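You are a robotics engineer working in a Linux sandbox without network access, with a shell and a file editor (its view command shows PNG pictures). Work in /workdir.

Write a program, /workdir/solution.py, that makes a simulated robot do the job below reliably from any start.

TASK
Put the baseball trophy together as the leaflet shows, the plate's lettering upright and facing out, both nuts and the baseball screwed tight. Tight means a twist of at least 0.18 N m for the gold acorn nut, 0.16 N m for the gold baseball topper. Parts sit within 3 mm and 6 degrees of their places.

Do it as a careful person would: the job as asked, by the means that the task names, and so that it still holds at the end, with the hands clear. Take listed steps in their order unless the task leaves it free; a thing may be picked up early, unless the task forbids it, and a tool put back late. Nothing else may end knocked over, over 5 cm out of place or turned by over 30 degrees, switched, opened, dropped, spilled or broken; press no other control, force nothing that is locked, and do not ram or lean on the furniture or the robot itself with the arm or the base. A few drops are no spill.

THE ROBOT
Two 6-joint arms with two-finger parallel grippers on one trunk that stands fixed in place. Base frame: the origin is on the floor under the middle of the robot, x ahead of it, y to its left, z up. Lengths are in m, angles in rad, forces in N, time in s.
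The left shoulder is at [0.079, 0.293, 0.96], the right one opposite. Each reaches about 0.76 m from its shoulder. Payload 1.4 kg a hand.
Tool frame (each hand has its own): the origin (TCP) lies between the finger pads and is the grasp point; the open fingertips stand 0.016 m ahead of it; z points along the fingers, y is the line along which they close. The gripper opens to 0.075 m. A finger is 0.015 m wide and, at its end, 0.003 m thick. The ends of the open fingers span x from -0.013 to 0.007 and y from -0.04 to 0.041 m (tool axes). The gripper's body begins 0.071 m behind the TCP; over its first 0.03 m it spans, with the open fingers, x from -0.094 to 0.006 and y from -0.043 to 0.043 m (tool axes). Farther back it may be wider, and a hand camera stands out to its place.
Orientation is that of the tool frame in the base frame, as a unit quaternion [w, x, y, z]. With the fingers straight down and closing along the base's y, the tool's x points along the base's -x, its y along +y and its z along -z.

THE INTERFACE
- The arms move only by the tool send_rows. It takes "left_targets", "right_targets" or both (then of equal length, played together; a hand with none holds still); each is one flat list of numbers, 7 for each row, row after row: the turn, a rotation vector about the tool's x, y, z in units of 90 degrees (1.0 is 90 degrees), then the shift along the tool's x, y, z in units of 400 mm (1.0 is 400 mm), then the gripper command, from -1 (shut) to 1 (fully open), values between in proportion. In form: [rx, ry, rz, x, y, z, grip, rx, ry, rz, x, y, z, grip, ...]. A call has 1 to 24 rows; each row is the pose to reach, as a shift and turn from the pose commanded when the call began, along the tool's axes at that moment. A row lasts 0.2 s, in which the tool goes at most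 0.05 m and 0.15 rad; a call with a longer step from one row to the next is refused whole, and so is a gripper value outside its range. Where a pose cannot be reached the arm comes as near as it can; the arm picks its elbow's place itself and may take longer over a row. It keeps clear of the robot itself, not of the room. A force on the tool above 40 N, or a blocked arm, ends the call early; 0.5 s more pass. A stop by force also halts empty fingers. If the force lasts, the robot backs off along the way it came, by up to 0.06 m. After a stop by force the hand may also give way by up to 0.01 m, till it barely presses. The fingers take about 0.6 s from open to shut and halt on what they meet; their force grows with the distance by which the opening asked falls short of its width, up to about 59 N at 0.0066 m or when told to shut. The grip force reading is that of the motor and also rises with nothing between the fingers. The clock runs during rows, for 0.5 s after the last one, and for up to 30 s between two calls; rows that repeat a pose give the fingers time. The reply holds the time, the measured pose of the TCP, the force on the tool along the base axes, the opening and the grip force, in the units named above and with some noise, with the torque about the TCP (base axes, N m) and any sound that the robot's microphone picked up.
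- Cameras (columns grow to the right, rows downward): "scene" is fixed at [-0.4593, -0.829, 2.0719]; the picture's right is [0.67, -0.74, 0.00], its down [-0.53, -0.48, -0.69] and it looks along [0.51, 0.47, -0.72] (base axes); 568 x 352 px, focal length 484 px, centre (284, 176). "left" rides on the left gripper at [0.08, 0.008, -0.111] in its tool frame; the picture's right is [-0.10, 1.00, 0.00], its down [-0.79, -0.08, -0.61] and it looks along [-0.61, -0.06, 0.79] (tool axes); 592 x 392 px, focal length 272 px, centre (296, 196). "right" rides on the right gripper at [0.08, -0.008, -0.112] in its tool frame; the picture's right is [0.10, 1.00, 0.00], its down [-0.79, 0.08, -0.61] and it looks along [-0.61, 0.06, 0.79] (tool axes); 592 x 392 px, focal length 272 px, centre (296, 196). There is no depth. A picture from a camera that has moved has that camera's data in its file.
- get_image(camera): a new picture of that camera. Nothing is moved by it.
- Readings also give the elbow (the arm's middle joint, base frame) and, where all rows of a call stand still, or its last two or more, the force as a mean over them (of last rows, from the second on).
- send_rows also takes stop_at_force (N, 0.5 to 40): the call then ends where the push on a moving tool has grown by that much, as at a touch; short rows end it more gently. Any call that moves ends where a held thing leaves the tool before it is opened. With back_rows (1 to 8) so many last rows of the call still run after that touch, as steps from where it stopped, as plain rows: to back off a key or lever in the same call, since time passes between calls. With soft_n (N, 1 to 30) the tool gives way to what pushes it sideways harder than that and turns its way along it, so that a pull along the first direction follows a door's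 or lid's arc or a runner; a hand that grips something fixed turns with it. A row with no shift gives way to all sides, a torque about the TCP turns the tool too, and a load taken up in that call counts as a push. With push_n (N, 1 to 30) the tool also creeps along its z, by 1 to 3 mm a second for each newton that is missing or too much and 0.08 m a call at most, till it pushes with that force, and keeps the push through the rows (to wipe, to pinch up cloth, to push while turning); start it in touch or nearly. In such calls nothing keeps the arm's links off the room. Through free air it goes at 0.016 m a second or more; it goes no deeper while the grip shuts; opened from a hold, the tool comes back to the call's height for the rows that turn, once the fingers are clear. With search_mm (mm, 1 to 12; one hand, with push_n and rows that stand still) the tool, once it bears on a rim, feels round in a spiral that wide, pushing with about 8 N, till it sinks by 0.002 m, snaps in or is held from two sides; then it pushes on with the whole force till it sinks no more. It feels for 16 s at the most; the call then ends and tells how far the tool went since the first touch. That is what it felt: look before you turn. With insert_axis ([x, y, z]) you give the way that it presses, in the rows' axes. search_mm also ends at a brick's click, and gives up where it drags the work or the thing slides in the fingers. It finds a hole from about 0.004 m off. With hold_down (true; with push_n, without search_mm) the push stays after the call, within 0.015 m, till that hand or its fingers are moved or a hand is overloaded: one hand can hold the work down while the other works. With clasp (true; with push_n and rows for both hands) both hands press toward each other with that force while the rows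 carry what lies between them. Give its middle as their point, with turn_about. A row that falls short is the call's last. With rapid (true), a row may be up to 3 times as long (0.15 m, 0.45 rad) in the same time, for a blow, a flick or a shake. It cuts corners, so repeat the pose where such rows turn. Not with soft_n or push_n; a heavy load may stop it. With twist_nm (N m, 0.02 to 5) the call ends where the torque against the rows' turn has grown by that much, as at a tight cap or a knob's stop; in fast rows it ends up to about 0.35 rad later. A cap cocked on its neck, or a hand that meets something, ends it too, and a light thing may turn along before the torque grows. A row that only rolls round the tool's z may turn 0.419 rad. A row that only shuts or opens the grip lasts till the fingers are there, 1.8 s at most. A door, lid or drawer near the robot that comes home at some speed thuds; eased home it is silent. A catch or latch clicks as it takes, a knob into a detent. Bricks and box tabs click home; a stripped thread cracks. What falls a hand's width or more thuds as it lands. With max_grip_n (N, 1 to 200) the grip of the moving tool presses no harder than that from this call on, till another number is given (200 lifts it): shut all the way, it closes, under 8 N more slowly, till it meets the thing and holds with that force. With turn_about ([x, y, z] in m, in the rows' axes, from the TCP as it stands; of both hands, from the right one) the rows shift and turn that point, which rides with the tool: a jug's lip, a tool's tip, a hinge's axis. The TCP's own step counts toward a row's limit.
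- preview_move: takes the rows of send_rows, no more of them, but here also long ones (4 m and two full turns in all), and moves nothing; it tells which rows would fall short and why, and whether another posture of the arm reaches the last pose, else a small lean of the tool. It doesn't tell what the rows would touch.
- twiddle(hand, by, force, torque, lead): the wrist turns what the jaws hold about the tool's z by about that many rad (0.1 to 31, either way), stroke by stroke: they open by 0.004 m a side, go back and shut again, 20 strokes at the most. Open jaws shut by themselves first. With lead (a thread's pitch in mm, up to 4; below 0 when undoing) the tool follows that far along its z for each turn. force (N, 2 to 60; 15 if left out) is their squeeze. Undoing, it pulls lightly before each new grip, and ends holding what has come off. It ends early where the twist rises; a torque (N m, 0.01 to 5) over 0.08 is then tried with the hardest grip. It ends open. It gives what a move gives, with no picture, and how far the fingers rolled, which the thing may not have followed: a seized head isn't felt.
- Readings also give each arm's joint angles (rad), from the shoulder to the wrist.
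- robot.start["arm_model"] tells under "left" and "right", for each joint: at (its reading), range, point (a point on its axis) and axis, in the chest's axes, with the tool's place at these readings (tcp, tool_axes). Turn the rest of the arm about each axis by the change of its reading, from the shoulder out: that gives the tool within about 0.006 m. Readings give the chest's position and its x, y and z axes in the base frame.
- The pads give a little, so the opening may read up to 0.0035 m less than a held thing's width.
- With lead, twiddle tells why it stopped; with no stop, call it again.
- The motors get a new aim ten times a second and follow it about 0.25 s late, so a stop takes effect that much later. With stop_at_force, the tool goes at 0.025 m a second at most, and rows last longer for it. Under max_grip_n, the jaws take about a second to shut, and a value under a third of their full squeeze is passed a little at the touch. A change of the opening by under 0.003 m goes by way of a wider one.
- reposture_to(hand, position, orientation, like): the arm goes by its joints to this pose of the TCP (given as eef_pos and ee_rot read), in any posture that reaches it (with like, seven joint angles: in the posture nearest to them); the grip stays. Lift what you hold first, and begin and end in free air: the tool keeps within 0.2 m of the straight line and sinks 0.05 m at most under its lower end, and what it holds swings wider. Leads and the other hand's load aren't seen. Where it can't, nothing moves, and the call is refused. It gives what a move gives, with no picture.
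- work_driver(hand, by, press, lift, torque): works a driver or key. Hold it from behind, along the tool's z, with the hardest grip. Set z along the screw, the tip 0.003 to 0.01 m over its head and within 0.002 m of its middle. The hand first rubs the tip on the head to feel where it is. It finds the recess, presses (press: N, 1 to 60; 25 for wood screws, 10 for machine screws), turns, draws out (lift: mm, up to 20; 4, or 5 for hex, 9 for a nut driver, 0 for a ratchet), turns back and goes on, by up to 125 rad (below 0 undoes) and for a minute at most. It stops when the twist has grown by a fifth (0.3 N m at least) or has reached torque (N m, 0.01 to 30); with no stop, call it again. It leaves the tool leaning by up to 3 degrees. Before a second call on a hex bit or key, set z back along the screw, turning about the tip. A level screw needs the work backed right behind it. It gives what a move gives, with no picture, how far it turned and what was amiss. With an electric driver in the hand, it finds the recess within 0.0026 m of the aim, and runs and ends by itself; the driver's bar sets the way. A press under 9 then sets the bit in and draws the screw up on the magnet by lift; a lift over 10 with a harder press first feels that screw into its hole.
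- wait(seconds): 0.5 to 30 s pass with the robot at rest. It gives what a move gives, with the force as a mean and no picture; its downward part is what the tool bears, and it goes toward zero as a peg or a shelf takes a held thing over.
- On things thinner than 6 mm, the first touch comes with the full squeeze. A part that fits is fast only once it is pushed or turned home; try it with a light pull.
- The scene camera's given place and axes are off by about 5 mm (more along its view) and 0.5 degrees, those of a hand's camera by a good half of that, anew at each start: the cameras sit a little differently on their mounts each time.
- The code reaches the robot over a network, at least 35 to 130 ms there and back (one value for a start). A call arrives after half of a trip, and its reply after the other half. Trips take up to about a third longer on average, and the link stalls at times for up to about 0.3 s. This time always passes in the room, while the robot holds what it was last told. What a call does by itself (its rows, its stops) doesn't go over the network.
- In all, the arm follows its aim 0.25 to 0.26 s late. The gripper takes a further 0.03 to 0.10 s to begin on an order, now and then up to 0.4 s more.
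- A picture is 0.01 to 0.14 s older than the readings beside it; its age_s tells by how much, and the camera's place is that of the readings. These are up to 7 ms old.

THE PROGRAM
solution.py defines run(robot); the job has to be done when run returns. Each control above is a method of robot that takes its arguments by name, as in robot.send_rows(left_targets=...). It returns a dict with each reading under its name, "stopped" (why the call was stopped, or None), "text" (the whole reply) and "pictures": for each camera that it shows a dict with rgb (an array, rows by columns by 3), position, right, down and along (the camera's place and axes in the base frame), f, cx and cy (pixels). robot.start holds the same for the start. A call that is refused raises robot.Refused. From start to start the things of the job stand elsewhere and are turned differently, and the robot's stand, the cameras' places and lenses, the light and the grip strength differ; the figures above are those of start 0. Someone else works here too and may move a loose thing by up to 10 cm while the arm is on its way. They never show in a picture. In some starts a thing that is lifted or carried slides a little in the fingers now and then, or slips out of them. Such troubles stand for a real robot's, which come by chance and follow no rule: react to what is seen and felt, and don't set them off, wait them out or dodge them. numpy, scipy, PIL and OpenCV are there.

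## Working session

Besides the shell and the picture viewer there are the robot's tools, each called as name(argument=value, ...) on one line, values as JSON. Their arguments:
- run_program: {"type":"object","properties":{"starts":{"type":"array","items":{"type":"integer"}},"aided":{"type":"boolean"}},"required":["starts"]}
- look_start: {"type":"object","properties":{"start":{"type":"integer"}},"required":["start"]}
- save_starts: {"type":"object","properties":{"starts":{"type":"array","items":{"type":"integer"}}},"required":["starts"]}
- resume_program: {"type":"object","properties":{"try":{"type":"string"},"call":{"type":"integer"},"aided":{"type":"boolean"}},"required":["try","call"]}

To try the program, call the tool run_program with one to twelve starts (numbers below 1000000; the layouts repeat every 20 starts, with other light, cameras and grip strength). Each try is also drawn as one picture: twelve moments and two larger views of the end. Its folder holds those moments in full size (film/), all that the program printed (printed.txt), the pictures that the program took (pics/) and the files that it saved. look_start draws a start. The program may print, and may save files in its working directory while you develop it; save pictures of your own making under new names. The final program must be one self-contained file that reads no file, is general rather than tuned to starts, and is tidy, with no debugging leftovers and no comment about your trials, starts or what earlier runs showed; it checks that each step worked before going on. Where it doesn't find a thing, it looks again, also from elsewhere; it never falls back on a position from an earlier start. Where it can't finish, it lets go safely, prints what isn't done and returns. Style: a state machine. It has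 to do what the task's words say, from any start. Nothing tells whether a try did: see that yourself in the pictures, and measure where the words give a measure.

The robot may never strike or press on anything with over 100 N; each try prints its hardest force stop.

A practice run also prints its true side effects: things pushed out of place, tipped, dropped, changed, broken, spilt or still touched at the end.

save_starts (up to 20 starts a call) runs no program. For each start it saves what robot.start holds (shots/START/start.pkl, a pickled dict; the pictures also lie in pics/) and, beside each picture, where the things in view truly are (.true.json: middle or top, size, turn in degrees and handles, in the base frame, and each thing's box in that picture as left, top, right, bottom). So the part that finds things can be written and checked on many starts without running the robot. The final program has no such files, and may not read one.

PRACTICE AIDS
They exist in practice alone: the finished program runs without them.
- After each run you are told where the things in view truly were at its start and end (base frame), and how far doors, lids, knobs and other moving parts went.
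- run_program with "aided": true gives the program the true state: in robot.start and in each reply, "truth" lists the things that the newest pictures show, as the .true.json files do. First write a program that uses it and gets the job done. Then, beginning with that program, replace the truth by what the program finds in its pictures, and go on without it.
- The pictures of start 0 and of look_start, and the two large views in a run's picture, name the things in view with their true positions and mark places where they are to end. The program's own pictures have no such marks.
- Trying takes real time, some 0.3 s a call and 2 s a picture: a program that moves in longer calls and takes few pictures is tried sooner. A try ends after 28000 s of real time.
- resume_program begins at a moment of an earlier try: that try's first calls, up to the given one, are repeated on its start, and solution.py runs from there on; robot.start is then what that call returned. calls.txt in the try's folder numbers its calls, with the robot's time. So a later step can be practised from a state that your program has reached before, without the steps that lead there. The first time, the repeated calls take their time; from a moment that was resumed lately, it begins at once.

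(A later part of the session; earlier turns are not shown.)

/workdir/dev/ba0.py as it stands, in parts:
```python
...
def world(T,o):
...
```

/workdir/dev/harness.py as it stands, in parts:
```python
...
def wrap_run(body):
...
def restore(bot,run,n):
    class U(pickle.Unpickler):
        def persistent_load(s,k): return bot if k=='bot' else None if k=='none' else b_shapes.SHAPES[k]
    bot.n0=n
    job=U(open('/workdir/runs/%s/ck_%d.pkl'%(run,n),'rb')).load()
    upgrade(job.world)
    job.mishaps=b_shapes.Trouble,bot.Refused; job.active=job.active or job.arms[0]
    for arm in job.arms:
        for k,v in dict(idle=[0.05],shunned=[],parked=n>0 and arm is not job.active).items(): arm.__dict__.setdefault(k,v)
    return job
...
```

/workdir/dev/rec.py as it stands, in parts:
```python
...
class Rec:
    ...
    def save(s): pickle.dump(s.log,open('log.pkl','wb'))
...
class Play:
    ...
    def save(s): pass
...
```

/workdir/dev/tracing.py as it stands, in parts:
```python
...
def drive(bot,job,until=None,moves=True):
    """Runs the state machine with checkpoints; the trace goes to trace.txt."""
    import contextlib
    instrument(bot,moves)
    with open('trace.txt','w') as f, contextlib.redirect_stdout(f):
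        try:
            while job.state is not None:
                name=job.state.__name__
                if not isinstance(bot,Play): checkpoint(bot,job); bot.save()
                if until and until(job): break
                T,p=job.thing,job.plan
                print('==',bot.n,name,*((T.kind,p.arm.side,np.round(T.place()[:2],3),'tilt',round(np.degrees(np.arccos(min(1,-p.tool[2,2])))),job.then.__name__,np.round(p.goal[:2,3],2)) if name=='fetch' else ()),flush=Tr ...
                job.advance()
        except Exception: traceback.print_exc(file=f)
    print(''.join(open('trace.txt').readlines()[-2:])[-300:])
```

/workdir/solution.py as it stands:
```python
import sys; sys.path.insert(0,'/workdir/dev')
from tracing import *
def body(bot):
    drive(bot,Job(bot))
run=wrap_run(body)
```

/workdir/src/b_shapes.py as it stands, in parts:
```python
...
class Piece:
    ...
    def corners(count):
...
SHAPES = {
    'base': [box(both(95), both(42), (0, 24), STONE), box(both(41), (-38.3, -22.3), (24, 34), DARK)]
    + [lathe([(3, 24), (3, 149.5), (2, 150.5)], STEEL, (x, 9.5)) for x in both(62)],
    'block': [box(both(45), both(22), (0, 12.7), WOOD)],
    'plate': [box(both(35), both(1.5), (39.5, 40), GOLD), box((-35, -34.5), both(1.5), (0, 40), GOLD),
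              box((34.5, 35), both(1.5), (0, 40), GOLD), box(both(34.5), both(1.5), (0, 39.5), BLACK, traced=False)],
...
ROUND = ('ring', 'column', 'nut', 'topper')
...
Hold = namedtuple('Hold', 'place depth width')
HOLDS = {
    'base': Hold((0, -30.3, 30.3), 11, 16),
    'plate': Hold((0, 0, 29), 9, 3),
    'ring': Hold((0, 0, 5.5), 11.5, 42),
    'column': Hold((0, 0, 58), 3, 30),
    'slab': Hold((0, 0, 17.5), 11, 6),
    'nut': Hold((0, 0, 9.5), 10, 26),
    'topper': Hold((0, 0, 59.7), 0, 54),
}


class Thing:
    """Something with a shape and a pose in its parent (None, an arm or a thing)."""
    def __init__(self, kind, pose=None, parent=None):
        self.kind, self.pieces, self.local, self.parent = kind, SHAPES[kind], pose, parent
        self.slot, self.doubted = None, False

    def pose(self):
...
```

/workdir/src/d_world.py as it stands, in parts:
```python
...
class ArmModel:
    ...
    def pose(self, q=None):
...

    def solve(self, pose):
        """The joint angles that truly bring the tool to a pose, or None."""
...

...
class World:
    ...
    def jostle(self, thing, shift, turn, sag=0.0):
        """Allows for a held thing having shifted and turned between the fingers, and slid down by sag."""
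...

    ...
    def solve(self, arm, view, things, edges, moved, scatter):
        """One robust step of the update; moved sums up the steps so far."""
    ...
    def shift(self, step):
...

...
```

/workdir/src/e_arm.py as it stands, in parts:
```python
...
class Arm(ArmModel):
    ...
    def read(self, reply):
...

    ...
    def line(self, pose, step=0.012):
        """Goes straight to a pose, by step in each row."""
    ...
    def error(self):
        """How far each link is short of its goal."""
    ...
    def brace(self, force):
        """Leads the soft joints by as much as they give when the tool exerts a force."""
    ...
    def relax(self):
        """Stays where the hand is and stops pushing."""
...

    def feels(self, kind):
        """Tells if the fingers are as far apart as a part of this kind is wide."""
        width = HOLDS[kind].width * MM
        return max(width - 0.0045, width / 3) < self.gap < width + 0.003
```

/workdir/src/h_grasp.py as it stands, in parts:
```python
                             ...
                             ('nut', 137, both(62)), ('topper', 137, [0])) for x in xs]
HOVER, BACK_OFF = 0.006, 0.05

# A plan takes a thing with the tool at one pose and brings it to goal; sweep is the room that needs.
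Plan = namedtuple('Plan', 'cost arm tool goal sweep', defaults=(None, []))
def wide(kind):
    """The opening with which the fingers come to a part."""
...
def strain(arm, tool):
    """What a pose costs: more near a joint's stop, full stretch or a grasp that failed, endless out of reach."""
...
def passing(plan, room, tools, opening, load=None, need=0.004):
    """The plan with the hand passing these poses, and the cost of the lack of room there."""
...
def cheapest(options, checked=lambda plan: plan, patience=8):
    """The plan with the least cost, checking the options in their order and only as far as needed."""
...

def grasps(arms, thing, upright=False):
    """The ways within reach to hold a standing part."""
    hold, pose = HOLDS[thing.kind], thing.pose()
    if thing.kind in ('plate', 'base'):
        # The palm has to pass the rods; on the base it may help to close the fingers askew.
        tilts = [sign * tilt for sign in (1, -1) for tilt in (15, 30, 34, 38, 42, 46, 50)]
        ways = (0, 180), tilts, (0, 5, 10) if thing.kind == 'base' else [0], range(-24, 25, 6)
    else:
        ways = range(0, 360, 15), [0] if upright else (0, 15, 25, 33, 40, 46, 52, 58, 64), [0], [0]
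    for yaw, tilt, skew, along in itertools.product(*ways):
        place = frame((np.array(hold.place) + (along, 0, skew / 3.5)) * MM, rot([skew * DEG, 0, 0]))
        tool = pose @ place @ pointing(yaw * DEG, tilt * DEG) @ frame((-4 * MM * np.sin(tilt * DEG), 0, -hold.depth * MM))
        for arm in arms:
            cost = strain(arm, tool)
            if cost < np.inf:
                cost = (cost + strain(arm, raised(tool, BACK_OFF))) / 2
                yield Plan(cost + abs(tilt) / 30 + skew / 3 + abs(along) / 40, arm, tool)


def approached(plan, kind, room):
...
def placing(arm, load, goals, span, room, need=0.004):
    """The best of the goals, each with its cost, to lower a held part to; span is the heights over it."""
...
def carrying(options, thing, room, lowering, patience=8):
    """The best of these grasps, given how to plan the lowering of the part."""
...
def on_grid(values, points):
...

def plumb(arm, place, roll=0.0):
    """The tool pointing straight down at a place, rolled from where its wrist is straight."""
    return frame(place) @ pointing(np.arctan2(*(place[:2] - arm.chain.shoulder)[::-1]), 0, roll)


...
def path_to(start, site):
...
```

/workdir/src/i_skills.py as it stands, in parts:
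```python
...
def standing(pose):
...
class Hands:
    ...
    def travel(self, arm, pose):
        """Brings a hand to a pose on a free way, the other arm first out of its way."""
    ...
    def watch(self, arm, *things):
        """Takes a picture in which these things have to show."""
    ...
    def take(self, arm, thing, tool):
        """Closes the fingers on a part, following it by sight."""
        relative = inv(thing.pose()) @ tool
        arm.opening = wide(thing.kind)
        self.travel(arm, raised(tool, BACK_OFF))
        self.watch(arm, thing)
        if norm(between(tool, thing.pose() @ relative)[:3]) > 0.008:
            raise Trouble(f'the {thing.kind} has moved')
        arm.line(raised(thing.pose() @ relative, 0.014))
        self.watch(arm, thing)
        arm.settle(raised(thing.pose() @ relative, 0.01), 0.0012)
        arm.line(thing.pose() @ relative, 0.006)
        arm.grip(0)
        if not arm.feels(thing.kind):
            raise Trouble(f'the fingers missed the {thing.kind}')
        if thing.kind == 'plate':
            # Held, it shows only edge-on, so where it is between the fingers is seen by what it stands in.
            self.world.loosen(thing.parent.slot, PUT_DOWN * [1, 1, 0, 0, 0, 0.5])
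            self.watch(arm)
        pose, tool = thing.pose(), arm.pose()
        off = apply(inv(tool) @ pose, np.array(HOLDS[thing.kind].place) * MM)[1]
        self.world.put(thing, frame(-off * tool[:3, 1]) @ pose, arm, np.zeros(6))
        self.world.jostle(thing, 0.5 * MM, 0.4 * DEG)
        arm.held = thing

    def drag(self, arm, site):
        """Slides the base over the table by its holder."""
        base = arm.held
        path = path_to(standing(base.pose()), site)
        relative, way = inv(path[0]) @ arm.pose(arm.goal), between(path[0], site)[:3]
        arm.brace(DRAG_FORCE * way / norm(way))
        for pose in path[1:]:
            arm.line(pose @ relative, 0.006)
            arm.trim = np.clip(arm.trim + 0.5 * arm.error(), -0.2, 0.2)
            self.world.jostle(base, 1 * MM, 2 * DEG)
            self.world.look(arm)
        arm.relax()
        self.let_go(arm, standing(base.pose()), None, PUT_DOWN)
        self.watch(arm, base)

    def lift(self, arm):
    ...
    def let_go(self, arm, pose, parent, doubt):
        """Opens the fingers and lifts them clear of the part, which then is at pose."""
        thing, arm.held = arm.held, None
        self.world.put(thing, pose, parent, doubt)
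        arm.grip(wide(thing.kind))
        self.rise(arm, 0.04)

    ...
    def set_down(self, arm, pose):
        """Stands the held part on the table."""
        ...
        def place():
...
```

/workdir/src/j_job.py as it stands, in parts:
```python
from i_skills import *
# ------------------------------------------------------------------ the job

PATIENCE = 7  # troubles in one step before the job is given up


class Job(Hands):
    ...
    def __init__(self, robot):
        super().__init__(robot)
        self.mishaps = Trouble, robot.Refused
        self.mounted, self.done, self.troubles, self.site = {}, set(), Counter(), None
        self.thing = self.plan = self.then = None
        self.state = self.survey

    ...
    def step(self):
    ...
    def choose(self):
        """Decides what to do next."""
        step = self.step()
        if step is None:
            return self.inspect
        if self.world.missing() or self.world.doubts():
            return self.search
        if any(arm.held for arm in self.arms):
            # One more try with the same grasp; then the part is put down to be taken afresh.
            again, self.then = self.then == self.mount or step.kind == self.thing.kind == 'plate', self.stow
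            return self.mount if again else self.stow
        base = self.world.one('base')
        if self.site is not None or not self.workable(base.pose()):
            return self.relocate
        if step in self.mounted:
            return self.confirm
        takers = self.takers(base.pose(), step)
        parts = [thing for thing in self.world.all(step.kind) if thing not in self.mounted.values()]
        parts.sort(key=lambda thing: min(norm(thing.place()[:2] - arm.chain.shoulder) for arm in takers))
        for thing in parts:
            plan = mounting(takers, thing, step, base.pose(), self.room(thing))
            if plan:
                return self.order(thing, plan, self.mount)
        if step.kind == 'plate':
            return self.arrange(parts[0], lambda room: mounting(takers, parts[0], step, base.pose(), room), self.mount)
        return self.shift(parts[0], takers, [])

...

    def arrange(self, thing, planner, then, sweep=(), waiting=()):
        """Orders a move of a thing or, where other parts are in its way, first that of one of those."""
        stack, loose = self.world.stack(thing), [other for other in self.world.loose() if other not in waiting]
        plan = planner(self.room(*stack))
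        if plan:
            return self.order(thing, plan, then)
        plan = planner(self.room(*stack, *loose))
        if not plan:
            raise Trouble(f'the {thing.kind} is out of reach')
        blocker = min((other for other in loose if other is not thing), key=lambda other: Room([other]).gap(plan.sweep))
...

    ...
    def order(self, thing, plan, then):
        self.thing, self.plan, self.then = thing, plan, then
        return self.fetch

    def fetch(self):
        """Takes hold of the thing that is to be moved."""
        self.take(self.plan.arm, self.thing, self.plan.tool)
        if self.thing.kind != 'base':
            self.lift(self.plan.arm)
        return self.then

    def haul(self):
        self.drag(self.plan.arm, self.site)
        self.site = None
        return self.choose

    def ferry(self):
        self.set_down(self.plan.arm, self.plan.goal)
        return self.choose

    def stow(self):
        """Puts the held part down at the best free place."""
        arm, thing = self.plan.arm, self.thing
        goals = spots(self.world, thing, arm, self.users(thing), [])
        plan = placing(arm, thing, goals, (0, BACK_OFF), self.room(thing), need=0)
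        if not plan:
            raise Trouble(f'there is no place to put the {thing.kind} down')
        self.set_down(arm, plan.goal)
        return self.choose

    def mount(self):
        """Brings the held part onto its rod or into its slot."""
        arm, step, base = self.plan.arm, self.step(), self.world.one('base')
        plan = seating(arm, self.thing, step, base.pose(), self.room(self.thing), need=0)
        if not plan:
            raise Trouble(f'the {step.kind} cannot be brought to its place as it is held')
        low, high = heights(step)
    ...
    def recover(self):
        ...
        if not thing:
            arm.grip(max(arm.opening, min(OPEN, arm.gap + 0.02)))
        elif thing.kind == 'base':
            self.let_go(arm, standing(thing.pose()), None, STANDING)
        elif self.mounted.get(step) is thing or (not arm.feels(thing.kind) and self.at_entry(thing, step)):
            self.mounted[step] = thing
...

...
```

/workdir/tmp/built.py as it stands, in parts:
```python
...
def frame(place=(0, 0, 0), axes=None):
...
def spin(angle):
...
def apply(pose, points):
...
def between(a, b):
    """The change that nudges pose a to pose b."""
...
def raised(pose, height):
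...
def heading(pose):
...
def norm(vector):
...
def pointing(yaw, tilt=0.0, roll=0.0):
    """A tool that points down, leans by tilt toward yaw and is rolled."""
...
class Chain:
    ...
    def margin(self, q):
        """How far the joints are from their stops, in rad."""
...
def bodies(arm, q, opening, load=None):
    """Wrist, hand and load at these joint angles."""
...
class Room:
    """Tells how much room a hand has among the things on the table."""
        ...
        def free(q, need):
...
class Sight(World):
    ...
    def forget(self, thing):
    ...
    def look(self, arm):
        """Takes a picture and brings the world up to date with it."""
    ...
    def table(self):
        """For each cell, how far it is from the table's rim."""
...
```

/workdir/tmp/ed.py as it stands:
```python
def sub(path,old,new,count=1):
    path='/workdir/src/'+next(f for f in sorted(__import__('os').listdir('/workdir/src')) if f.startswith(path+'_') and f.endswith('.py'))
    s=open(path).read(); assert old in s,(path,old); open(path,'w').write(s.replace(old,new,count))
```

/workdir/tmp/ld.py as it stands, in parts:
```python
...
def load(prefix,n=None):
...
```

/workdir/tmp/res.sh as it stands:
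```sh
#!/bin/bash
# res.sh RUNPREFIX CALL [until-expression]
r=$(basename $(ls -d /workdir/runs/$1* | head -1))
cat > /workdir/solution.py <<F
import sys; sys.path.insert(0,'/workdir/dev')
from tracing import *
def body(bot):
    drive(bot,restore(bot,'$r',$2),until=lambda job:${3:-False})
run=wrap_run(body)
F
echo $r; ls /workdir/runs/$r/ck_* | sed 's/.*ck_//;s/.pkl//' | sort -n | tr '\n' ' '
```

```bash
cd /workdir/tmp; cat > t40.py <<'E'
from ld import *
job=load('038_start57'); arm=job.arms[0]; ch=arm.chain
print('links',np.abs(ch.links),'root',ch.root,'wrist',ch.wrist,'offsets',arm.offsets.round(3),'shoulder',ch.shoulder, 'stand',between(frame(ch.points[0]),arm.stand).round(4))
nut=[t for t in job.world.all('nut') if t.parent is None][0]; d=nut.place()[:2]-ch.shoulder; print(nut.place(),norm(d)); yaw=np.arctan2(d[1],d[0]); u=np.r_[d/norm(d),0]
for roll in (0,30,50,90):
  for tilt in (46,52,58,64,70,76):
    row=[]
    for h in (0.0095,0.023,0.03):
        best={}
        for r in np.arange(0.6,0.8,0.001):
            tool=frame(np.r_[ch.shoulder,TOP+h]+r*u)@pointing(yaw,tilt*DEG,roll*DEG)@frame((0,0,-0.011))
            q=arm.solve(tool)
            if q is None or ch.margin(q)<0.02: continue
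            for lim in (0.45,0.25,0.06):
                if q[2]>lim: best[lim]=r
            low={k:apply(p,CORNERS[k])[:,2].min()-TOP for k,p in bodies(arm,q,0.04)}
        row.append('%s cam %3.0f palm %3.0f fin %3.0f'%(np.round(list(best.values()),3),low['camera']*1000,low['palm']*1000,min(low['left finger'],low['right finger'])*1000))
    print(roll,tilt,' | '.join(row))
E
python t40.py
```

```text
links [0.26 0.25 0.07] root (0.019972416833574216+0.04090000000000005j) wrist [-0.04 -0.   -0.17] offsets [-0.01  0.01 -0.    0.1  -0.02 -0.01] shoulder [ 0.06 -0.3 ] stand [ 0.02  0.   -0.01 -0.   -0.01 -0.  ]
[ 0.71 -0.66  0.72] 0.7447195337946508
0 46 [0.7 0.7 0.7] cam  10 palm  55 fin   3 | [0.7 0.7 0.7] cam  24 palm  69 fin  16 | [0.7 0.7 0.7] cam  31 palm  76 fin  23
0 52 [0.72 0.72 0.72] cam  -6 palm  49 fin   3 | [0.72 0.72 0.72] cam   7 palm  62 fin  16 | [0.72 0.72 0.72] cam  14 palm  69 fin  23
0 58 [0.73 0.74 0.74] cam -22 palm  42 fin   2 | [0.74 0.74 0.74] cam  -9 palm  56 fin  16 | [0.74 0.74 0.74] cam  -2 palm  63 fin  23
0 64 [0.75 0.75 0.75] cam -38 palm  35 fin   2 | [0.75 0.75 0.75] cam -25 palm  49 fin  16 | [0.75 0.75 0.75] cam -18 palm  56 fin  23
0 70 [0.76 0.76 0.76] cam -53 palm  28 fin   3 | [0.76 0.77 0.77] cam -40 palm  41 fin  16 | [0.76 0.77 0.77] cam -33 palm  48 fin  23
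0 76 [0.77 0.77 0.77] cam -68 palm  20 fin   3 | [0.77 0.77 0.77] cam -54 palm  34 fin  16 | [0.77 0.77 0.77] cam -47 palm  41 fin  23
30 46 [0.7 0.7 0.7] cam  12 palm  40 fin  -5 | [0.7 0.7 0.7] cam  26 palm  53 fin   9 | [0.7 0.7 0.7] cam  33 palm  60 fin  16
30 52 [0.72 0.72 0.72] cam  -4 palm  32 fin  -6 | [0.72 0.72 0.72] cam   9 palm  45 fin   8 | [0.72 0.72 0.72] cam  16 palm  52 fin  15
30 58 [0.74 0.74 0.74] cam -20 palm  24 fin  -6 | [0.74 0.74 0.74] cam  -7 palm  37 fin   7 | [0.74 0.74 0.74] cam   0 palm  44 fin  14
30 64 [0.75 0.75 0.75] cam -36 palm  16 fin  -7 | [0.75 0.76 0.76] cam -22 palm  29 fin   7 | [0.75 0.76 0.76] cam -15 palm  36 fin  14
30 70 [0.76 0.76 0.76] cam -51 palm   8 fin  -7 | [0.76 0.77 0.77] cam -38 palm  21 fin   6 | [0.77 0.77 0.77] cam -31 palm  28 fin  13
30 76 [0.77 0.77 0.77] cam -66 palm  -1 fin  -7 | [0.77 0.77 0.77] cam -52 palm  13 fin   6 | [0.77 0.78 0.78] cam -45 palm  20 fin  13
50 46 [0.71 0.71 0.71] cam  25 palm  32 fin  -8 | [0.71 0.71 0.71] cam  38 palm  46 fin   5 | [0.71 0.71 0.71] cam  45 palm  53 fin  12
50 52 [0.73 0.73 0.73] cam  10 palm  24 fin  -9 | [0.73 0.73 0.73] cam  23 palm  37 fin   4 | [0.73 0.73 0.73] cam  30 palm  44 fin  11
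50 58 [0.74 0.74 0.74] cam  -5 palm  15 fin -10 | [0.74 0.75 0.75] cam   8 palm  29 fin   3 | [0.74 0.75 0.75] cam  15 palm  36 fin  10
50 64 [0.75 0.76 0.76] cam -20 palm   6 fin -11 | [0.76 0.76 0.76] cam  -6 palm  20 fin   2 | [0.76 0.76 0.76] cam   1 palm  27 fin   9
50 70 [0.76 0.77 0.77] cam -34 palm  -2 fin -12 | [0.77 0.77 0.77] cam -21 palm  11 fin   2 | [0.77 0.77 0.77] cam -14 palm  18 fin   9
50 76 [0.77 0.77 0.77] cam -48 palm -11 fin -14 | [0.77 0.77 0.77] cam -35 palm   3 fin  -1 | [0.77 0.78 0.78] cam -28 palm  10 fin   6
90 46 [0.72 0.73 0.73] cam  71 palm  28 fin  -9 | [0.73 0.73 0.73] cam  84 palm  41 fin   4 | [0.73 0.73 0.73] cam  91 palm  48 fin  11
90 52 [0.74 0.74 0.74] cam  60 palm  19 fin -11 | [0.74 0.74 0.74] cam  74 palm  32 fin   3 | [0.74 0.75 0.75] cam  81 palm  39 fin  10
90 58 [0.75 0.76 0.76] cam  49 palm  10 fin -12 | [0.76 0.76 0.76] cam  63 palm  24 fin   2 | [0.76 0.76 0.76] cam  70 palm  31 fin   9
90 64 [0.76 0.76 0.76] cam  37 palm   1 fin -12 | [0.76 0.77 0.77] cam  51 palm  15 fin   1 | [0.77 0.77 0.77] cam  58 palm  22 fin   8
90 70 [0.77 0.77 0.77] cam  26 palm  -8 fin -13 | [0.77 0.77 0.77] cam  39 palm   6 fin   0 | [0.77 0.77 0.77] cam  46 palm  13 fin   7
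90 76 [0.77 0.77 0.77] cam  14 palm -17 fin -20 | [0.77 0.77 0.77] cam  27 palm  -3 fin  -6 | [0.77 0.77 0.77] cam  34 palm   4 fin   1
```

```bash
cd /workdir/tmp; cat > t41.py <<'E'
from ld import *
# t41.py RUN CALL: the map of the table
job=load(sys.argv[1],int(sys.argv[2])); W=job.world
def chart(W,extra=()):
    v=W.votes; rim=W.table(); im=np.zeros(v.shape+(3,),np.uint8); im[...]=60; im[v>0]=(90,170,90); im[v<0]=(150,70,70); im[...,2]+=(60*(rim>0)).astype(np.uint8)
    im=cv2.resize(im,None,fx=7,fy=7,interpolation=cv2.INTER_NEAREST)
    px=lambda p:np.rint(((p[...,:2]-GRID[0,0,:2])/CELL+0.5)*7)[...,::-1].astype(np.int32)
    for k,p,c in [(T.kind,T.pose(),(255,255,255)) for T in W.things]+list(extra):
        cv2.polylines(im,[cv2.convexHull(px(apply(p,CORNERS[k])))],True,c)
    for a in W.arms: cv2.circle(im,tuple(map(int,px(a.chain.shoulder))),int(0.67/CELL*7),(255,255,0))
    Image.fromarray(im[::-1,::-1]).save('b.png')
if __name__=='__main__': chart(W)
E
grep "== .*\(fetch\|choose\)" ../runs/038_start57/trace.txt | sed -n 15,26p; python t41.py 038_start57 367
```

```text
== 261 choose
== 261 fetch column right [ 0.5 -0.3] tilt 0 mount [ 0.41 -0.2 ]
== 286 choose
== 286 fetch column left [0.52 0.11] tilt 15 ferry [ 0.38 -0.08]
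== 308 choose
== 308 fetch column right [ 0.38 -0.08] tilt 0 mount [ 0.41 -0.32]
== 335 choose
== 335 fetch slab right [ 0.42 -0.47] tilt 0 mount [ 0.41 -0.26]
== 367 choose
== 367 fetch nut right [0.49 0.06] tilt 0 mount [ 0.42 -0.2 ]
== 374 choose
== 374 fetch nut right [0.5  0.06] tilt 25 ferry [ 0.42 -0.44]
```

View /workdir/tmp/b.png

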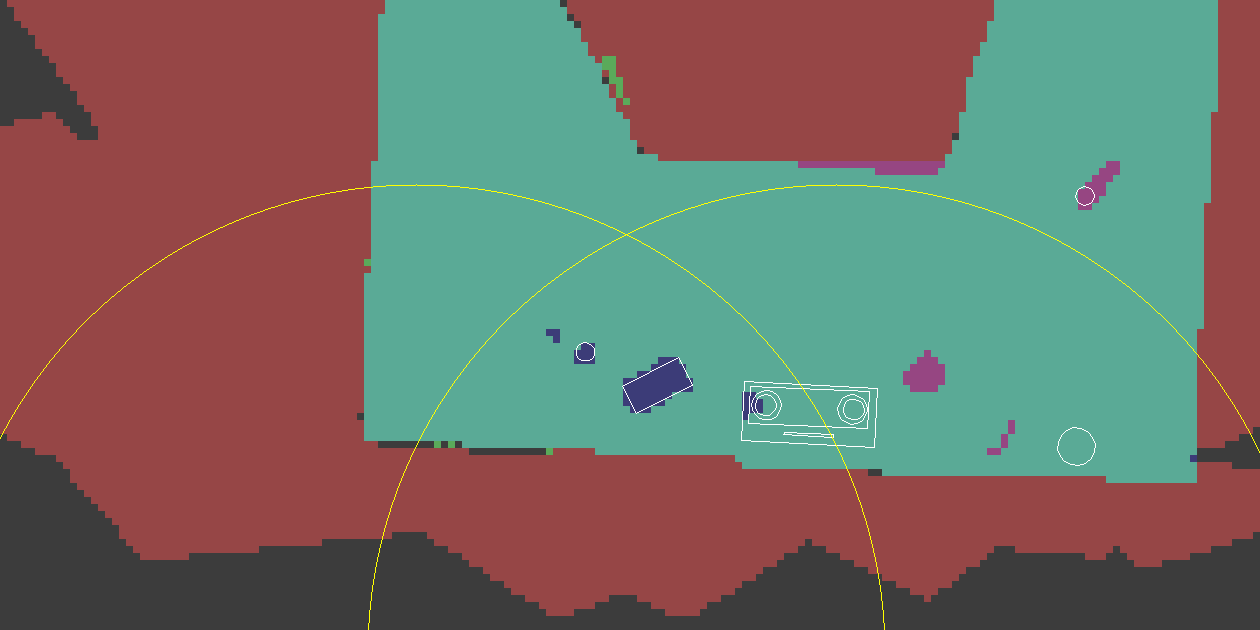

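```bash
cd /workdir/tmp; python - <<'E'
from ed import sub
sub('b',"""    'topper': Hold((0, 0, 59.7), 0, 54),
""","""    'topper': Hold((0, 0, 59.7), 0, 54),
    'rake': Hold((-73, 0, 7.5), 11, 52),  # the slab, held by its end
""")
sub('b',"""        self.slot, self.doubted = None, False
""","""        self.slot, self.doubted, self.hold = None, False, kind
""")
sub('e','''    def feels(self, kind):
        """Tells if the fingers are as far apart as a part of this kind is wide."""
        width = HOLDS[kind].width * MM
''','''    def feels(self, thing):
        """Tells if the fingers are as far apart as a thing is wide."""
        width = HOLDS[thing.hold].width * MM
''')
import re
for f in ('i_skills','j_job'):
    p='/workdir/src/%s.py'%f; s=open(p).read(); s=s.replace('feels(thing.kind)','feels(thing)'); open(p,'w').write(s)
sub('h','''def grasps(arms, thing, upright=False):
''','''def grip_on(hold, yaw, tilt, skew=0, along=0):
    """Where the tool is on a part that it holds; the angles are in degrees."""
    place = frame((np.array(hold.place) + (along, 0, skew / 3.5)) * MM, rot([skew * DEG, 0, 0]))
    return place @ pointing(yaw * DEG, tilt * DEG) @ frame((-4 * MM * np.sin(tilt * DEG), 0, -hold.depth * MM))


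def grasps(arms, thing, upright=False):
''')
sub('h','''    hold, pose = HOLDS[thing.kind], thing.pose()
''','')
sub('h','''        place = frame((np.array(hold.place) + (along, 0, skew / 3.5)) * MM, rot([skew * DEG, 0, 0]))
        tool = pose @ place @ pointing(yaw * DEG, tilt * DEG) @ frame((-4 * MM * np.sin(tilt * DEG), 0, -hold.depth * MM))
''','''        tool = thing.pose() @ grip_on(HOLDS[thing.kind], yaw, tilt, skew, along)
''')
sub('h','''def plumb(arm, place, roll=0.0):
''','''def beyond_reach(arms, thing):
    """Tells if no hand could take a part that stood a little further away than this one."""
    outward = min((thing.place()[:2] - arm.chain.shoulder for arm in arms), key=norm)
    further = Thing(thing.kind, frame((*0.015 * outward, 0)) @ thing.pose())
    return norm(outward) > NEAR and not cheapest(grasps(arms, further), lambda plan: approached(plan, thing.kind, Room([])))


def courses(arm, thing):
    """Ways for the slab: out beside a far part, along an arc that sweeps the part nearer, and back."""
    outward = thing.place()[:2] - arm.chain.shoulder
    beside = 0.04 + SHAPES[thing.kind][0].corners[:, 0].max()
    for side, angle, radius in itertools.product((1, -1), np.arange(15, 41, 5) * DEG, (0.25, 0.35, 0.5)):
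        pivot = frame(thing.place()) @ spin(np.arctan2(outward[1], outward[0]) - side * angle) @ frame((-radius, 0, 0))
        arc = [pivot @ spin(-side * length / radius) @ frame((radius, 0, 0)) for length in np.arange(0, 0.3, 0.02)]
        arc = arc[:2 + sum(norm(pose[:2, 3] - arm.chain.shoulder) > NEAR for pose in arc)]
        yield ([arc[0] @ frame((-back, side * beside, 0)) for back in np.linspace(0.2, 0.08, 5)]
               + [pose @ frame((-0.055, side * beside, 0)) for pose in arc]
               + [arc[-1] @ frame((-back, side * (beside + 0.015), 0)) for back in (0.06, 0.09, 0.12)])


def raking(world, arms, thing, room):
    """The best way to rake a far part nearer with the slab; its goal is the poses that the slab goes through."""
    rim, options = world.table(), []
    for arm, tilt in itertools.product(arms, (34, 40, 46)):
        grip = grip_on(HOLDS['rake'], 0, tilt)
        for course in courses(arm, thing):
            edge = on_grid(rim, np.array([apply(pose, SHAPES['slab'][0].corners) for pose in course])).min()
            cost = max(strain(arm, pose @ grip) for pose in course) + len(course) / 10 + 40 * max(0, 0.05 - edge)
            options += [Plan(cost, arm, course[0] @ grip, course)] * int(edge > 0.01)

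    def checked(plan):
        load = Load('slab', inv(plan.tool) @ plan.goal[0])
        return passing(approached(plan, 'rake', room), room, [pose @ inv(load.local) for pose in plan.goal], OPEN, load)
    return cheapest(options, checked, patience=4)


def plumb(arm, place, roll=0.0):
''')
sub('h','''HOVER, BACK_OFF = 0.006, 0.05
''','''HOVER, BACK_OFF = 0.006, 0.05
NEAR = 0.66  # up to this distance from a shoulder, any part can be taken
''')
sub('i','''        arm.opening = wide(thing.kind)
        self.travel(arm, raised(tool, BACK_OFF))
''','''        arm.opening = wide(thing.hold)
        self.travel(arm, raised(tool, BACK_OFF))
''')
sub('i','''np.array(HOLDS[thing.kind].place) * MM)[1]''','''np.array(HOLDS[thing.hold].place) * MM)[1]''')
sub('i','''    def drag(self, arm, site):
        """Slides the base over the table by its holder."""
        base = arm.held
        path = path_to(standing(base.pose()), site)
        relative, way = inv(path[0]) @ arm.pose(arm.goal), between(path[0], site)[:3]
        arm.brace(DRAG_FORCE * way / norm(way))
        for pose in path[1:]:
            arm.line(pose @ relative, 0.006)
            arm.trim = np.clip(arm.trim + 0.5 * arm.error(), -0.2, 0.2)
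            self.world.jostle(base, 1 * MM, 2 * DEG)
            self.world.look(arm)
        arm.relax()
        self.let_go(arm, standing(base.pose()), None, PUT_DOWN)
        self.watch(arm, base)
''','''    def drag(self, arm, tools):
        """Slides the held thing over the table, the tool passing through these poses, and lets it go."""
        thing = arm.held
        for tool in tools:
            arm.line(tool, 0.006)
            arm.trim = np.clip(arm.trim + 0.5 * arm.error(), -0.2, 0.2)
            if thing.kind == 'base':
                self.world.jostle(thing, 1 * MM, 2 * DEG)
                self.world.look(arm)
        arm.relax()
        self.let_go(arm, standing(thing.pose()), None, PUT_DOWN)
''')
sub('i','''        self.world.put(thing, pose, parent, doubt)
        arm.grip(wide(thing.kind))
''','''        self.world.put(thing, pose, parent, doubt)
        arm.grip(wide(thing.hold))
''')
sub('j','''    def haul(self):
        self.drag(self.plan.arm, self.site)
        self.site = None
        return self.choose
''','''    def haul(self):
        """Slides the base to its site by its holder."""
        arm, path = self.plan.arm, path_to(standing(self.thing.pose()), self.site)
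        way = between(path[0], self.site)[:3]
        arm.brace(DRAG_FORCE * way / norm(way))
        self.drag(arm, [pose @ inv(path[0]) @ arm.pose(arm.goal) for pose in path[1:]])
        self.watch(arm, self.thing)
        self.site = None
        return self.choose

    def lay_ready(self):
        """Puts the slab down where its course as a rake begins, to take it again by its end."""
        arm, start = self.plan.arm, self.course.goal[0]
        self.set_down(arm, self.plan.goal)
        turn = np.pi * round(heading(inv(start) @ self.thing.pose()) / np.pi)
        tool = self.thing.pose() @ spin(turn) @ inv(start) @ self.course.tool
        return self.order(self.thing, self.course._replace(tool=tool), self.rake)

    def rake(self):
        """Slides the slab along its course, after which the far part has to be found anew."""
        course = self.course
        self.world.forget(self.far)
        self.drag(course.arm, [pose @ inv(course.goal[0]) @ course.tool for pose in course.goal[1:]])
        return self.choose
''')
sub('j','''        self.thing, self.plan, self.then = thing, plan, then
        return self.fetch
''','''        self.thing, self.plan, self.then = thing, plan, then
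        thing.hold = 'rake' if then == self.rake else thing.kind
        return self.fetch
''')
sub('j','''        if self.thing.kind != 'base':
            self.lift''','''        if self.thing.hold not in DRAGGED:
            self.lift''')
sub('j','''        elif thing.kind == 'base':
            self.let_go''','''        elif thing.hold in DRAGGED:
            self.let_go''')
sub('j','''PATIENCE = 7  # troubles in one step before the job is given up
''','''PATIENCE = 7  # troubles in one step before the job is given up
DRAGGED = 'base', 'rake'
''')
sub('j','''        self.thing = self.plan = self.then = None
''','''        self.thing = self.plan = self.then = self.far = self.course = None
''')
sub('j','''        takers = self.takers(base.pose(), step)
        parts =''','''        if self.world.one('slab').parent is None:
            # What is out of reach has to be raked nearer while the slab is still free.
            for thing in self.world.loose():
                if thing.kind in ROUND and step.kind in (thing.kind, 'slab') and beyond_reach(self.arms, thing):
                    with suppress(Trouble):
                        return self.gather(thing)
        takers = self.takers(base.pose(), step)
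        parts =''')
sub('j','''    def arrange(self, thing, planner, then, sweep=(), waiting=()):
        """Orders a move of a thing or, where other parts are in its way, first that of one of those."""
        stack, loose = self.world.stack(thing), [other for other in self.world.loose() if other not in waiting]
''','''    def gather(self, far):
        """Orders the slab to be laid ready for raking a far part."""
        slab = self.world.one('slab')

        def planner(room):
            self.far, self.course = far, raking(self.world, self.arms, far, room)
            if not self.course:
                return None
            goals = [(0, self.course.goal[0] @ spin(turn)) for turn in (0, np.pi)]
            plan = carrying(grasps(self.arms, slab), slab, room, lambda arm, load: placing(arm, load, goals, (0, BACK_OFF), room))
            return plan and plan._replace(sweep=plan.sweep + self.course.sweep)

        try:
            return self.arrange(slab, planner, self.lay_ready, pushed=[far])
        except Trouble:
            if not self.course or norm(slab.place()[:2] - self.course.arm.chain.shoulder) < 0.55:
                raise
            return self.shift(slab, [self.course.arm], [])

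    def arrange(self, thing, planner, then, sweep=(), waiting=(), pushed=()):
        """Orders a move of a thing or, where other parts are in its way, first that of one of those."""
        stack = [*self.world.stack(thing), *pushed]
        loose = [other for other in self.world.loose() if other not in (*waiting, *pushed)]
''')
E
sed -i 's/^    upgrade(job.world)/    upgrade(job.world)\n    for T in job.world.members: T.__dict__.setdefault("hold",getattr(T,"kind",None))/' ../dev/harness.py
cat > t42.py <<'E'
from ld import *
import time
sys.argv=['x','038_start57','335']
from t41 import chart
job=load('038_start57',335); W=job.world
job.mounted={k:v for k,v in job.mounted.items()}
t=time.time(); s=job.choose(); print(s.__name__,job.then.__name__,job.thing.kind,time.time()-t,job.plan.cost,job.plan.arm.side,'tilt',np.degrees(np.arccos(-job.plan.tool[2,2])))
c=job.course; print(c.cost,len(c.goal),'tilt',np.degrees(np.arccos(-c.tool[2,2])))
for p in c.goal: print(np.round(p[:2,3],3),round(heading(p)/DEG),c.arm.solve(p@inv(c.goal[0])@c.tool))
chart(W,[('slab',p,(255,255,0)) for p in c.goal])
E
python t42.py
```

```text
fetch lay_ready slab 1.3793001174926758 1.4026467624948658 right tilt 32.87109743352744
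2.7587294002487077 18 tilt 46.0
[ 0.64 -0.46] -54 [-0.06  0.91  1.64 -0.09  2.17  0.69]
[ 0.66 -0.49] -54 [-0.11  0.97  1.52 -0.06  2.15  0.64]
[ 0.67 -0.51] -54 [-0.15  1.04  1.39 -0.01  2.12  0.6 ]
[ 0.69 -0.54] -54 [-0.19  1.11  1.23  0.05  2.1   0.56]
[ 0.71 -0.56] -54 [-0.23  1.21  1.03  0.14  2.07  0.53]
[ 0.72 -0.58] -54 [-0.26  1.32  0.82  0.24  2.06  0.51]
[ 0.71 -0.59] -57 [-0.27  1.31  0.84  0.25  2.08  0.54]
[ 0.7 -0.6] -60 [-0.29  1.29  0.85  0.26  2.11  0.58]
[ 0.69 -0.61] -63 [-0.3   1.28  0.88  0.27  2.14  0.62]
[ 0.67 -0.62] -67 [-0.31  1.27  0.9   0.28  2.16  0.67]
[ 0.66 -0.63] -70 [-0.33  1.26  0.92  0.3   2.19  0.71]
[ 0.64 -0.64] -73 [-0.34  1.24  0.95  0.31  2.21  0.76]
[ 0.63 -0.65] -76 [-0.35  1.23  0.98  0.33  2.23  0.8 ]
[ 0.61 -0.66] -80 [-0.36  1.21  1.    0.34  2.26  0.85]
[ 0.59 -0.66] -83 [-0.38  1.2   1.03  0.36  2.28  0.9 ]
[ 0.61 -0.65] -83 [-0.35  1.26  0.9   0.45  2.29  0.93]
[ 0.6  -0.62] -83 [-0.3   1.2   1.02  0.43  2.31  0.99]
[ 0.6  -0.59] -83 [-0.25  1.15  1.1   0.43  2.33  1.05]
```

View /workdir/tmp/b.png

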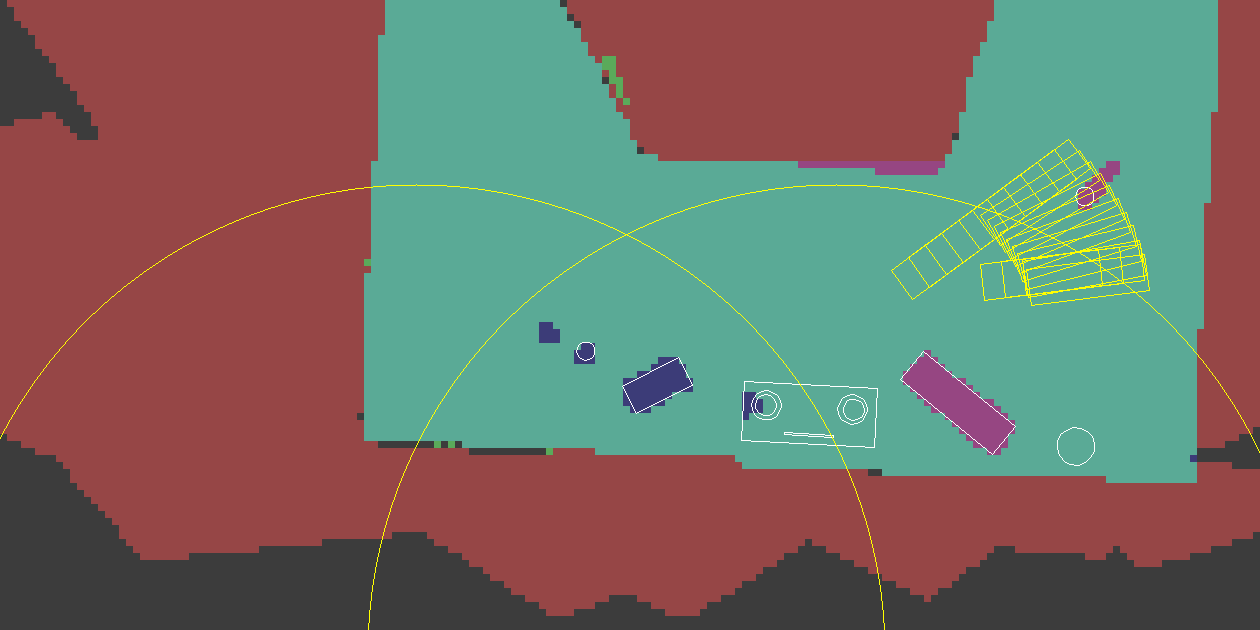

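```bash
cd /workdir/tmp; bash res.sh 038_start57 335 "job.state==job.mount"
```

```text
038_start57
0 25 39 47 57 73 83 160 162 168 179 198 200 201 210 218 227 240 242 243 254 261 270 283 285 286 301 308 321 332 334 335 344 364 366 367 372 373 374 385 393 404 422 424 425 505 506 507 508 509 510 511 512 513 514 515 516 517 
```

resume_program(try="038_start57", call=335, aided=true)

```text
start 57: the program ran to its end; ended at 568 s after 9 calls; force stops 0; side effects: tr shelf is still touched; picture: runs/039_start57/film.png
truly, at the start (base frame, m): lettered plate middle [0.446, -0.048, 0.744], turned -63.0 degrees; gold foot ring middle [0.558, -0.02, 0.728], turned 47.0 degrees; red column middle [0.522, 0.107, 0.762], turned -49.0 degrees; gold foot ring middle [0.527, -0.403, 0.728], turned 62.0 degrees; red column middle [0.615, -0.46, 0.762], turned 98.0 degrees; marble top slab middle [0.416, -0.479, 0.733], turned 51.0 degrees; gold acorn nut middle [0.491, 0.052, 0.74], turned 115.0 degrees; gold acorn nut middle [0.709, -0.659, 0.74], turned 83.0 degrees; gold baseball topper middle [0.41, -0.182, 0.763], turned 134.0 degrees; folded grey jeans middle [0.621, 0.537, 0.76], turned -92.0 degrees; folded grey jeans middle [0.629, 0.537, 0.733], turned -95.0 degrees
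truly, at the end (base frame, m): lettered plate middle [0.37, -0.263, 0.766], turned -93.0 degrees; gold foot ring middle [0.406, -0.328, 0.752], turned -16.0 degrees; red column middle [0.407, -0.327, 0.802], turned -111.0 degrees; gold foot ring middle [0.415, -0.204, 0.752], turned 10.0 degrees; red column middle [0.415, -0.204, 0.802], turned 107.0 degrees; marble top slab middle [0.416, -0.479, 0.758], turned 51.0 degrees; gold acorn nut middle [0.491, 0.052, 0.74], turned 115.0 degrees; gold acorn nut middle [0.709, -0.659, 0.74], turned 83.0 degrees; gold baseball topper middle [0.354, -0.644, 0.763], turned 74.0 degrees; marble trophy base middle [0.4, -0.266, 0.796], turned -93.0 degrees; slotted block middle [0.441, -0.051, 0.726], turned -64.0 degrees; folded grey jeans middle [0.621, 0.537, 0.76], turned -92.0 degrees
343 follow r err [-1.7  1.2 -8.6] [0.8 0.3 0.2] trim [0 0 0 0 0 0] F [-0. -0. -5.]
344 look r ba0.57 to0.95 sl0.98 | held [-0.6  0.  28.3] [ 0.7  0.1 50.6]
```

```bash
cd /workdir/tmp; cat > res.sh <<'G'
#!/bin/bash
# res.sh RUNPREFIX CALL [until-expression] [statement before]
r=$(basename $(ls -d /workdir/runs/$1* | head -1))
cat > /workdir/solution.py <<F
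import sys; sys.path.insert(0,'/workdir/dev')
from tracing import *
def body(bot):
    job=restore(bot,'$r',$2); ${4:-pass}
    drive(bot,job,until=lambda job:${3:-False})
run=wrap_run(body)
F
echo $r; ls /workdir/runs/$r/ck_* | sed 's/.*ck_//;s/.pkl//' | sort -n | tr '\n' ' '
G
bash res.sh 038_start57 335 "job.state==job.mount" "job.state=job.choose" >/dev/null
```

```text
(no output)
```

resume_program(try="038_start57", call=335, aided=true)

```text
start 57: the program ran to its end; ended at 586 s after 19 calls; force stops 0; side effects: none; picture: runs/040_start57/film.png
truly, at the start (base frame, m): lettered plate middle [0.446, -0.048, 0.744], turned -63.0 degrees; gold foot ring middle [0.558, -0.02, 0.728], turned 47.0 degrees; red column middle [0.522, 0.107, 0.762], turned -49.0 degrees; gold foot ring middle [0.527, -0.403, 0.728], turned 62.0 degrees; red column middle [0.615, -0.46, 0.762], turned 98.0 degrees; marble top slab middle [0.416, -0.479, 0.733], turned 51.0 degrees; gold acorn nut middle [0.491, 0.052, 0.74], turned 115.0 degrees; gold acorn nut middle [0.709, -0.659, 0.74], turned 83.0 degrees; gold baseball topper middle [0.41, -0.182, 0.763], turned 134.0 degrees; folded grey jeans middle [0.621, 0.537, 0.76], turned -92.0 degrees; folded grey jeans middle [0.629, 0.537, 0.733], turned -95.0 degrees
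truly, at the end (base frame, m): lettered plate middle [0.37, -0.263, 0.766], turned -93.0 degrees; gold foot ring middle [0.406, -0.328, 0.752], turned -16.0 degrees; red column middle [0.407, -0.327, 0.802], turned -110.0 degrees; gold foot ring middle [0.415, -0.204, 0.752], turned 10.0 degrees; red column middle [0.415, -0.204, 0.802], turned 107.0 degrees; marble top slab middle [0.625, -0.462, 0.733], turned 125.0 degrees; gold acorn nut middle [0.491, 0.052, 0.74], turned 115.0 degrees; leaflet middle [0.853, -0.249, 0.853], turned -93.0 degrees; marble trophy base middle [0.4, -0.266, 0.796], turned -93.0 degrees; folded grey jeans middle [0.621, 0.537, 0.76], turned -92.0 degrees
                                                                                                                                                             ~~~~~~^^^^^^
TypeError: list indices must be integers or slices, not tuple
```

```bash
cd /workdir/tmp; tail -32 ../runs/040_start57/trace.txt | cut -c1-170
```

```text
== 335 choose
== 335 fetch slab right [ 0.42 -0.47] tilt 33 lay_ready [ 0.64 -0.46]
337 follow r err [-1.2 -0.  -1. ] [-0.1  0.2 -0.6] trim [0 0 0 0 0 0] F [ 1. -1.  2.]
338 look r to0.92 sl0.96 
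339 follow r err [-2.8 -0.5 -1.4] [-0.1  0.3 -0.6] trim [0 0 0 0 0 0] F [ 0. -0.  2.]
340 look r to0.87 sl0.94 
343 settle r err [ 1.1 -0.  -0.7] [-0.1  0.1 -0.2] trim [ 0 -1 -3  1 -1 -2] F [0. 1. 2.]
344 follow r err [-0.4 -0.3 -0.1] [-0.2  0.2 -0.2] trim [ 0 -1 -3  1 -1 -2] F [0. 0. 2.]
345 grip gap 5.1 57.4
346 follow r err [-9.3  3.7 -7.8] [ 1.   1.9 -0.2] trim [ 0 -1 -3  1 -1 -2] F [ 0.  0. -6.]
347 look r to0.86 sl0.84 | held [13.   0.2 26.4] [ 2.8  1.6 50.7]
== 347 lay_ready
348 follow r err [-10.3   4.2 -14.5] [ 0.3  2.5 -0.1] trim [0 0 0 0 0 0] F [-8.  3. -2.]
349 look r sl0.69 | held [13.   0.2 26.4] [  2.9   1.3 126.2]
350 follow r err [-7.6  5.6 -8. ] [0.  1.9 0.2] trim [0 0 0 0 0 0] F [0. 1. 0.]
351 follow r err [-5.8  5.2  2.6] [0.1 1.1 0.5] trim [ -5   0 -14  -5  -7   0] F [-7.  2.  3.]
352 grip gap 29.8 0.0
353 follow r err [ 0.7  0.6 -3.2] [ 0.1 -0.1  0.4] trim [0 0 0 0 0 0] F [-2.  1. -2.]
354 look r sl0.69 
Traceback (most recent call last):
  File "/workdir/dev/tracing.py", line 40, in drive
    print('==',bot.n,name,*((T.kind,p.arm.side,np.round(T.place()[:2],3),'tilt',round(np.degrees(np.arccos(min(1,-p.tool[2,2])))),job.then.__name__,np.round(p.goal[:2,3],
                                                                                                                                                             ~~~~~~^^^^^^
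TypeError: list indices must be integers or slices, not tuple
```

```bash
cd /workdir/tmp; sed -i 's/np.round(p.goal\[:2,3\],2)/np.round(np.reshape(p.goal,(-1,4,4))[-1,:2,3],2)/' ../dev/tracing.py
```

```text
(no output)
```

resume_program(try="038_start57", call=335, aided=true)

```text
start 57: the program ran to its end; ended at 693 s after 83 calls; force stops 0; side effects: tr shelf is still touched; picture: runs/041_start57/film.png
truly, at the start (base frame, m): lettered plate middle [0.446, -0.048, 0.744], turned -63.0 degrees; gold foot ring middle [0.558, -0.02, 0.728], turned 47.0 degrees; red column middle [0.522, 0.107, 0.762], turned -49.0 degrees; gold foot ring middle [0.527, -0.403, 0.728], turned 62.0 degrees; red column middle [0.615, -0.46, 0.762], turned 98.0 degrees; marble top slab middle [0.416, -0.479, 0.733], turned 51.0 degrees; gold acorn nut middle [0.491, 0.052, 0.74], turned 115.0 degrees; gold acorn nut middle [0.709, -0.659, 0.74], turned 83.0 degrees; gold baseball topper middle [0.41, -0.182, 0.763], turned 134.0 degrees; folded grey jeans middle [0.621, 0.537, 0.76], turned -92.0 degrees; folded grey jeans middle [0.629, 0.537, 0.733], turned -95.0 degrees
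truly, at the end (base frame, m): lettered plate middle [0.37, -0.263, 0.766], turned -93.0 degrees; gold foot ring middle [0.406, -0.328, 0.752], turned -16.0 degrees; red column middle [0.407, -0.328, 0.802], turned -108.0 degrees; gold foot ring middle [0.415, -0.204, 0.752], turned 10.0 degrees; red column middle [0.415, -0.204, 0.802], turned 107.0 degrees; marble top slab middle [0.428, -0.518, 0.759], turned 120.0 degrees; gold acorn nut middle [0.491, 0.052, 0.74], turned 115.0 degrees; gold baseball topper middle [0.354, -0.644, 0.763], turned 74.0 degrees; marble trophy base middle [0.4, -0.266, 0.796], turned -93.0 degrees; folded grey jeans middle [0.621, 0.537, 0.76], turned -92.0 degrees
417 follow r err [-2.7  2.4 -8.9] [0.3 1.1 0.5] trim [0 0 0 0 0 0] F [-2.  0. -4.]
418 look r ba0.45 co0.67 ri0.97 sl0.80 | held [ 0.7 -0.  27.8] [  1.1   0.7 119.6]
```

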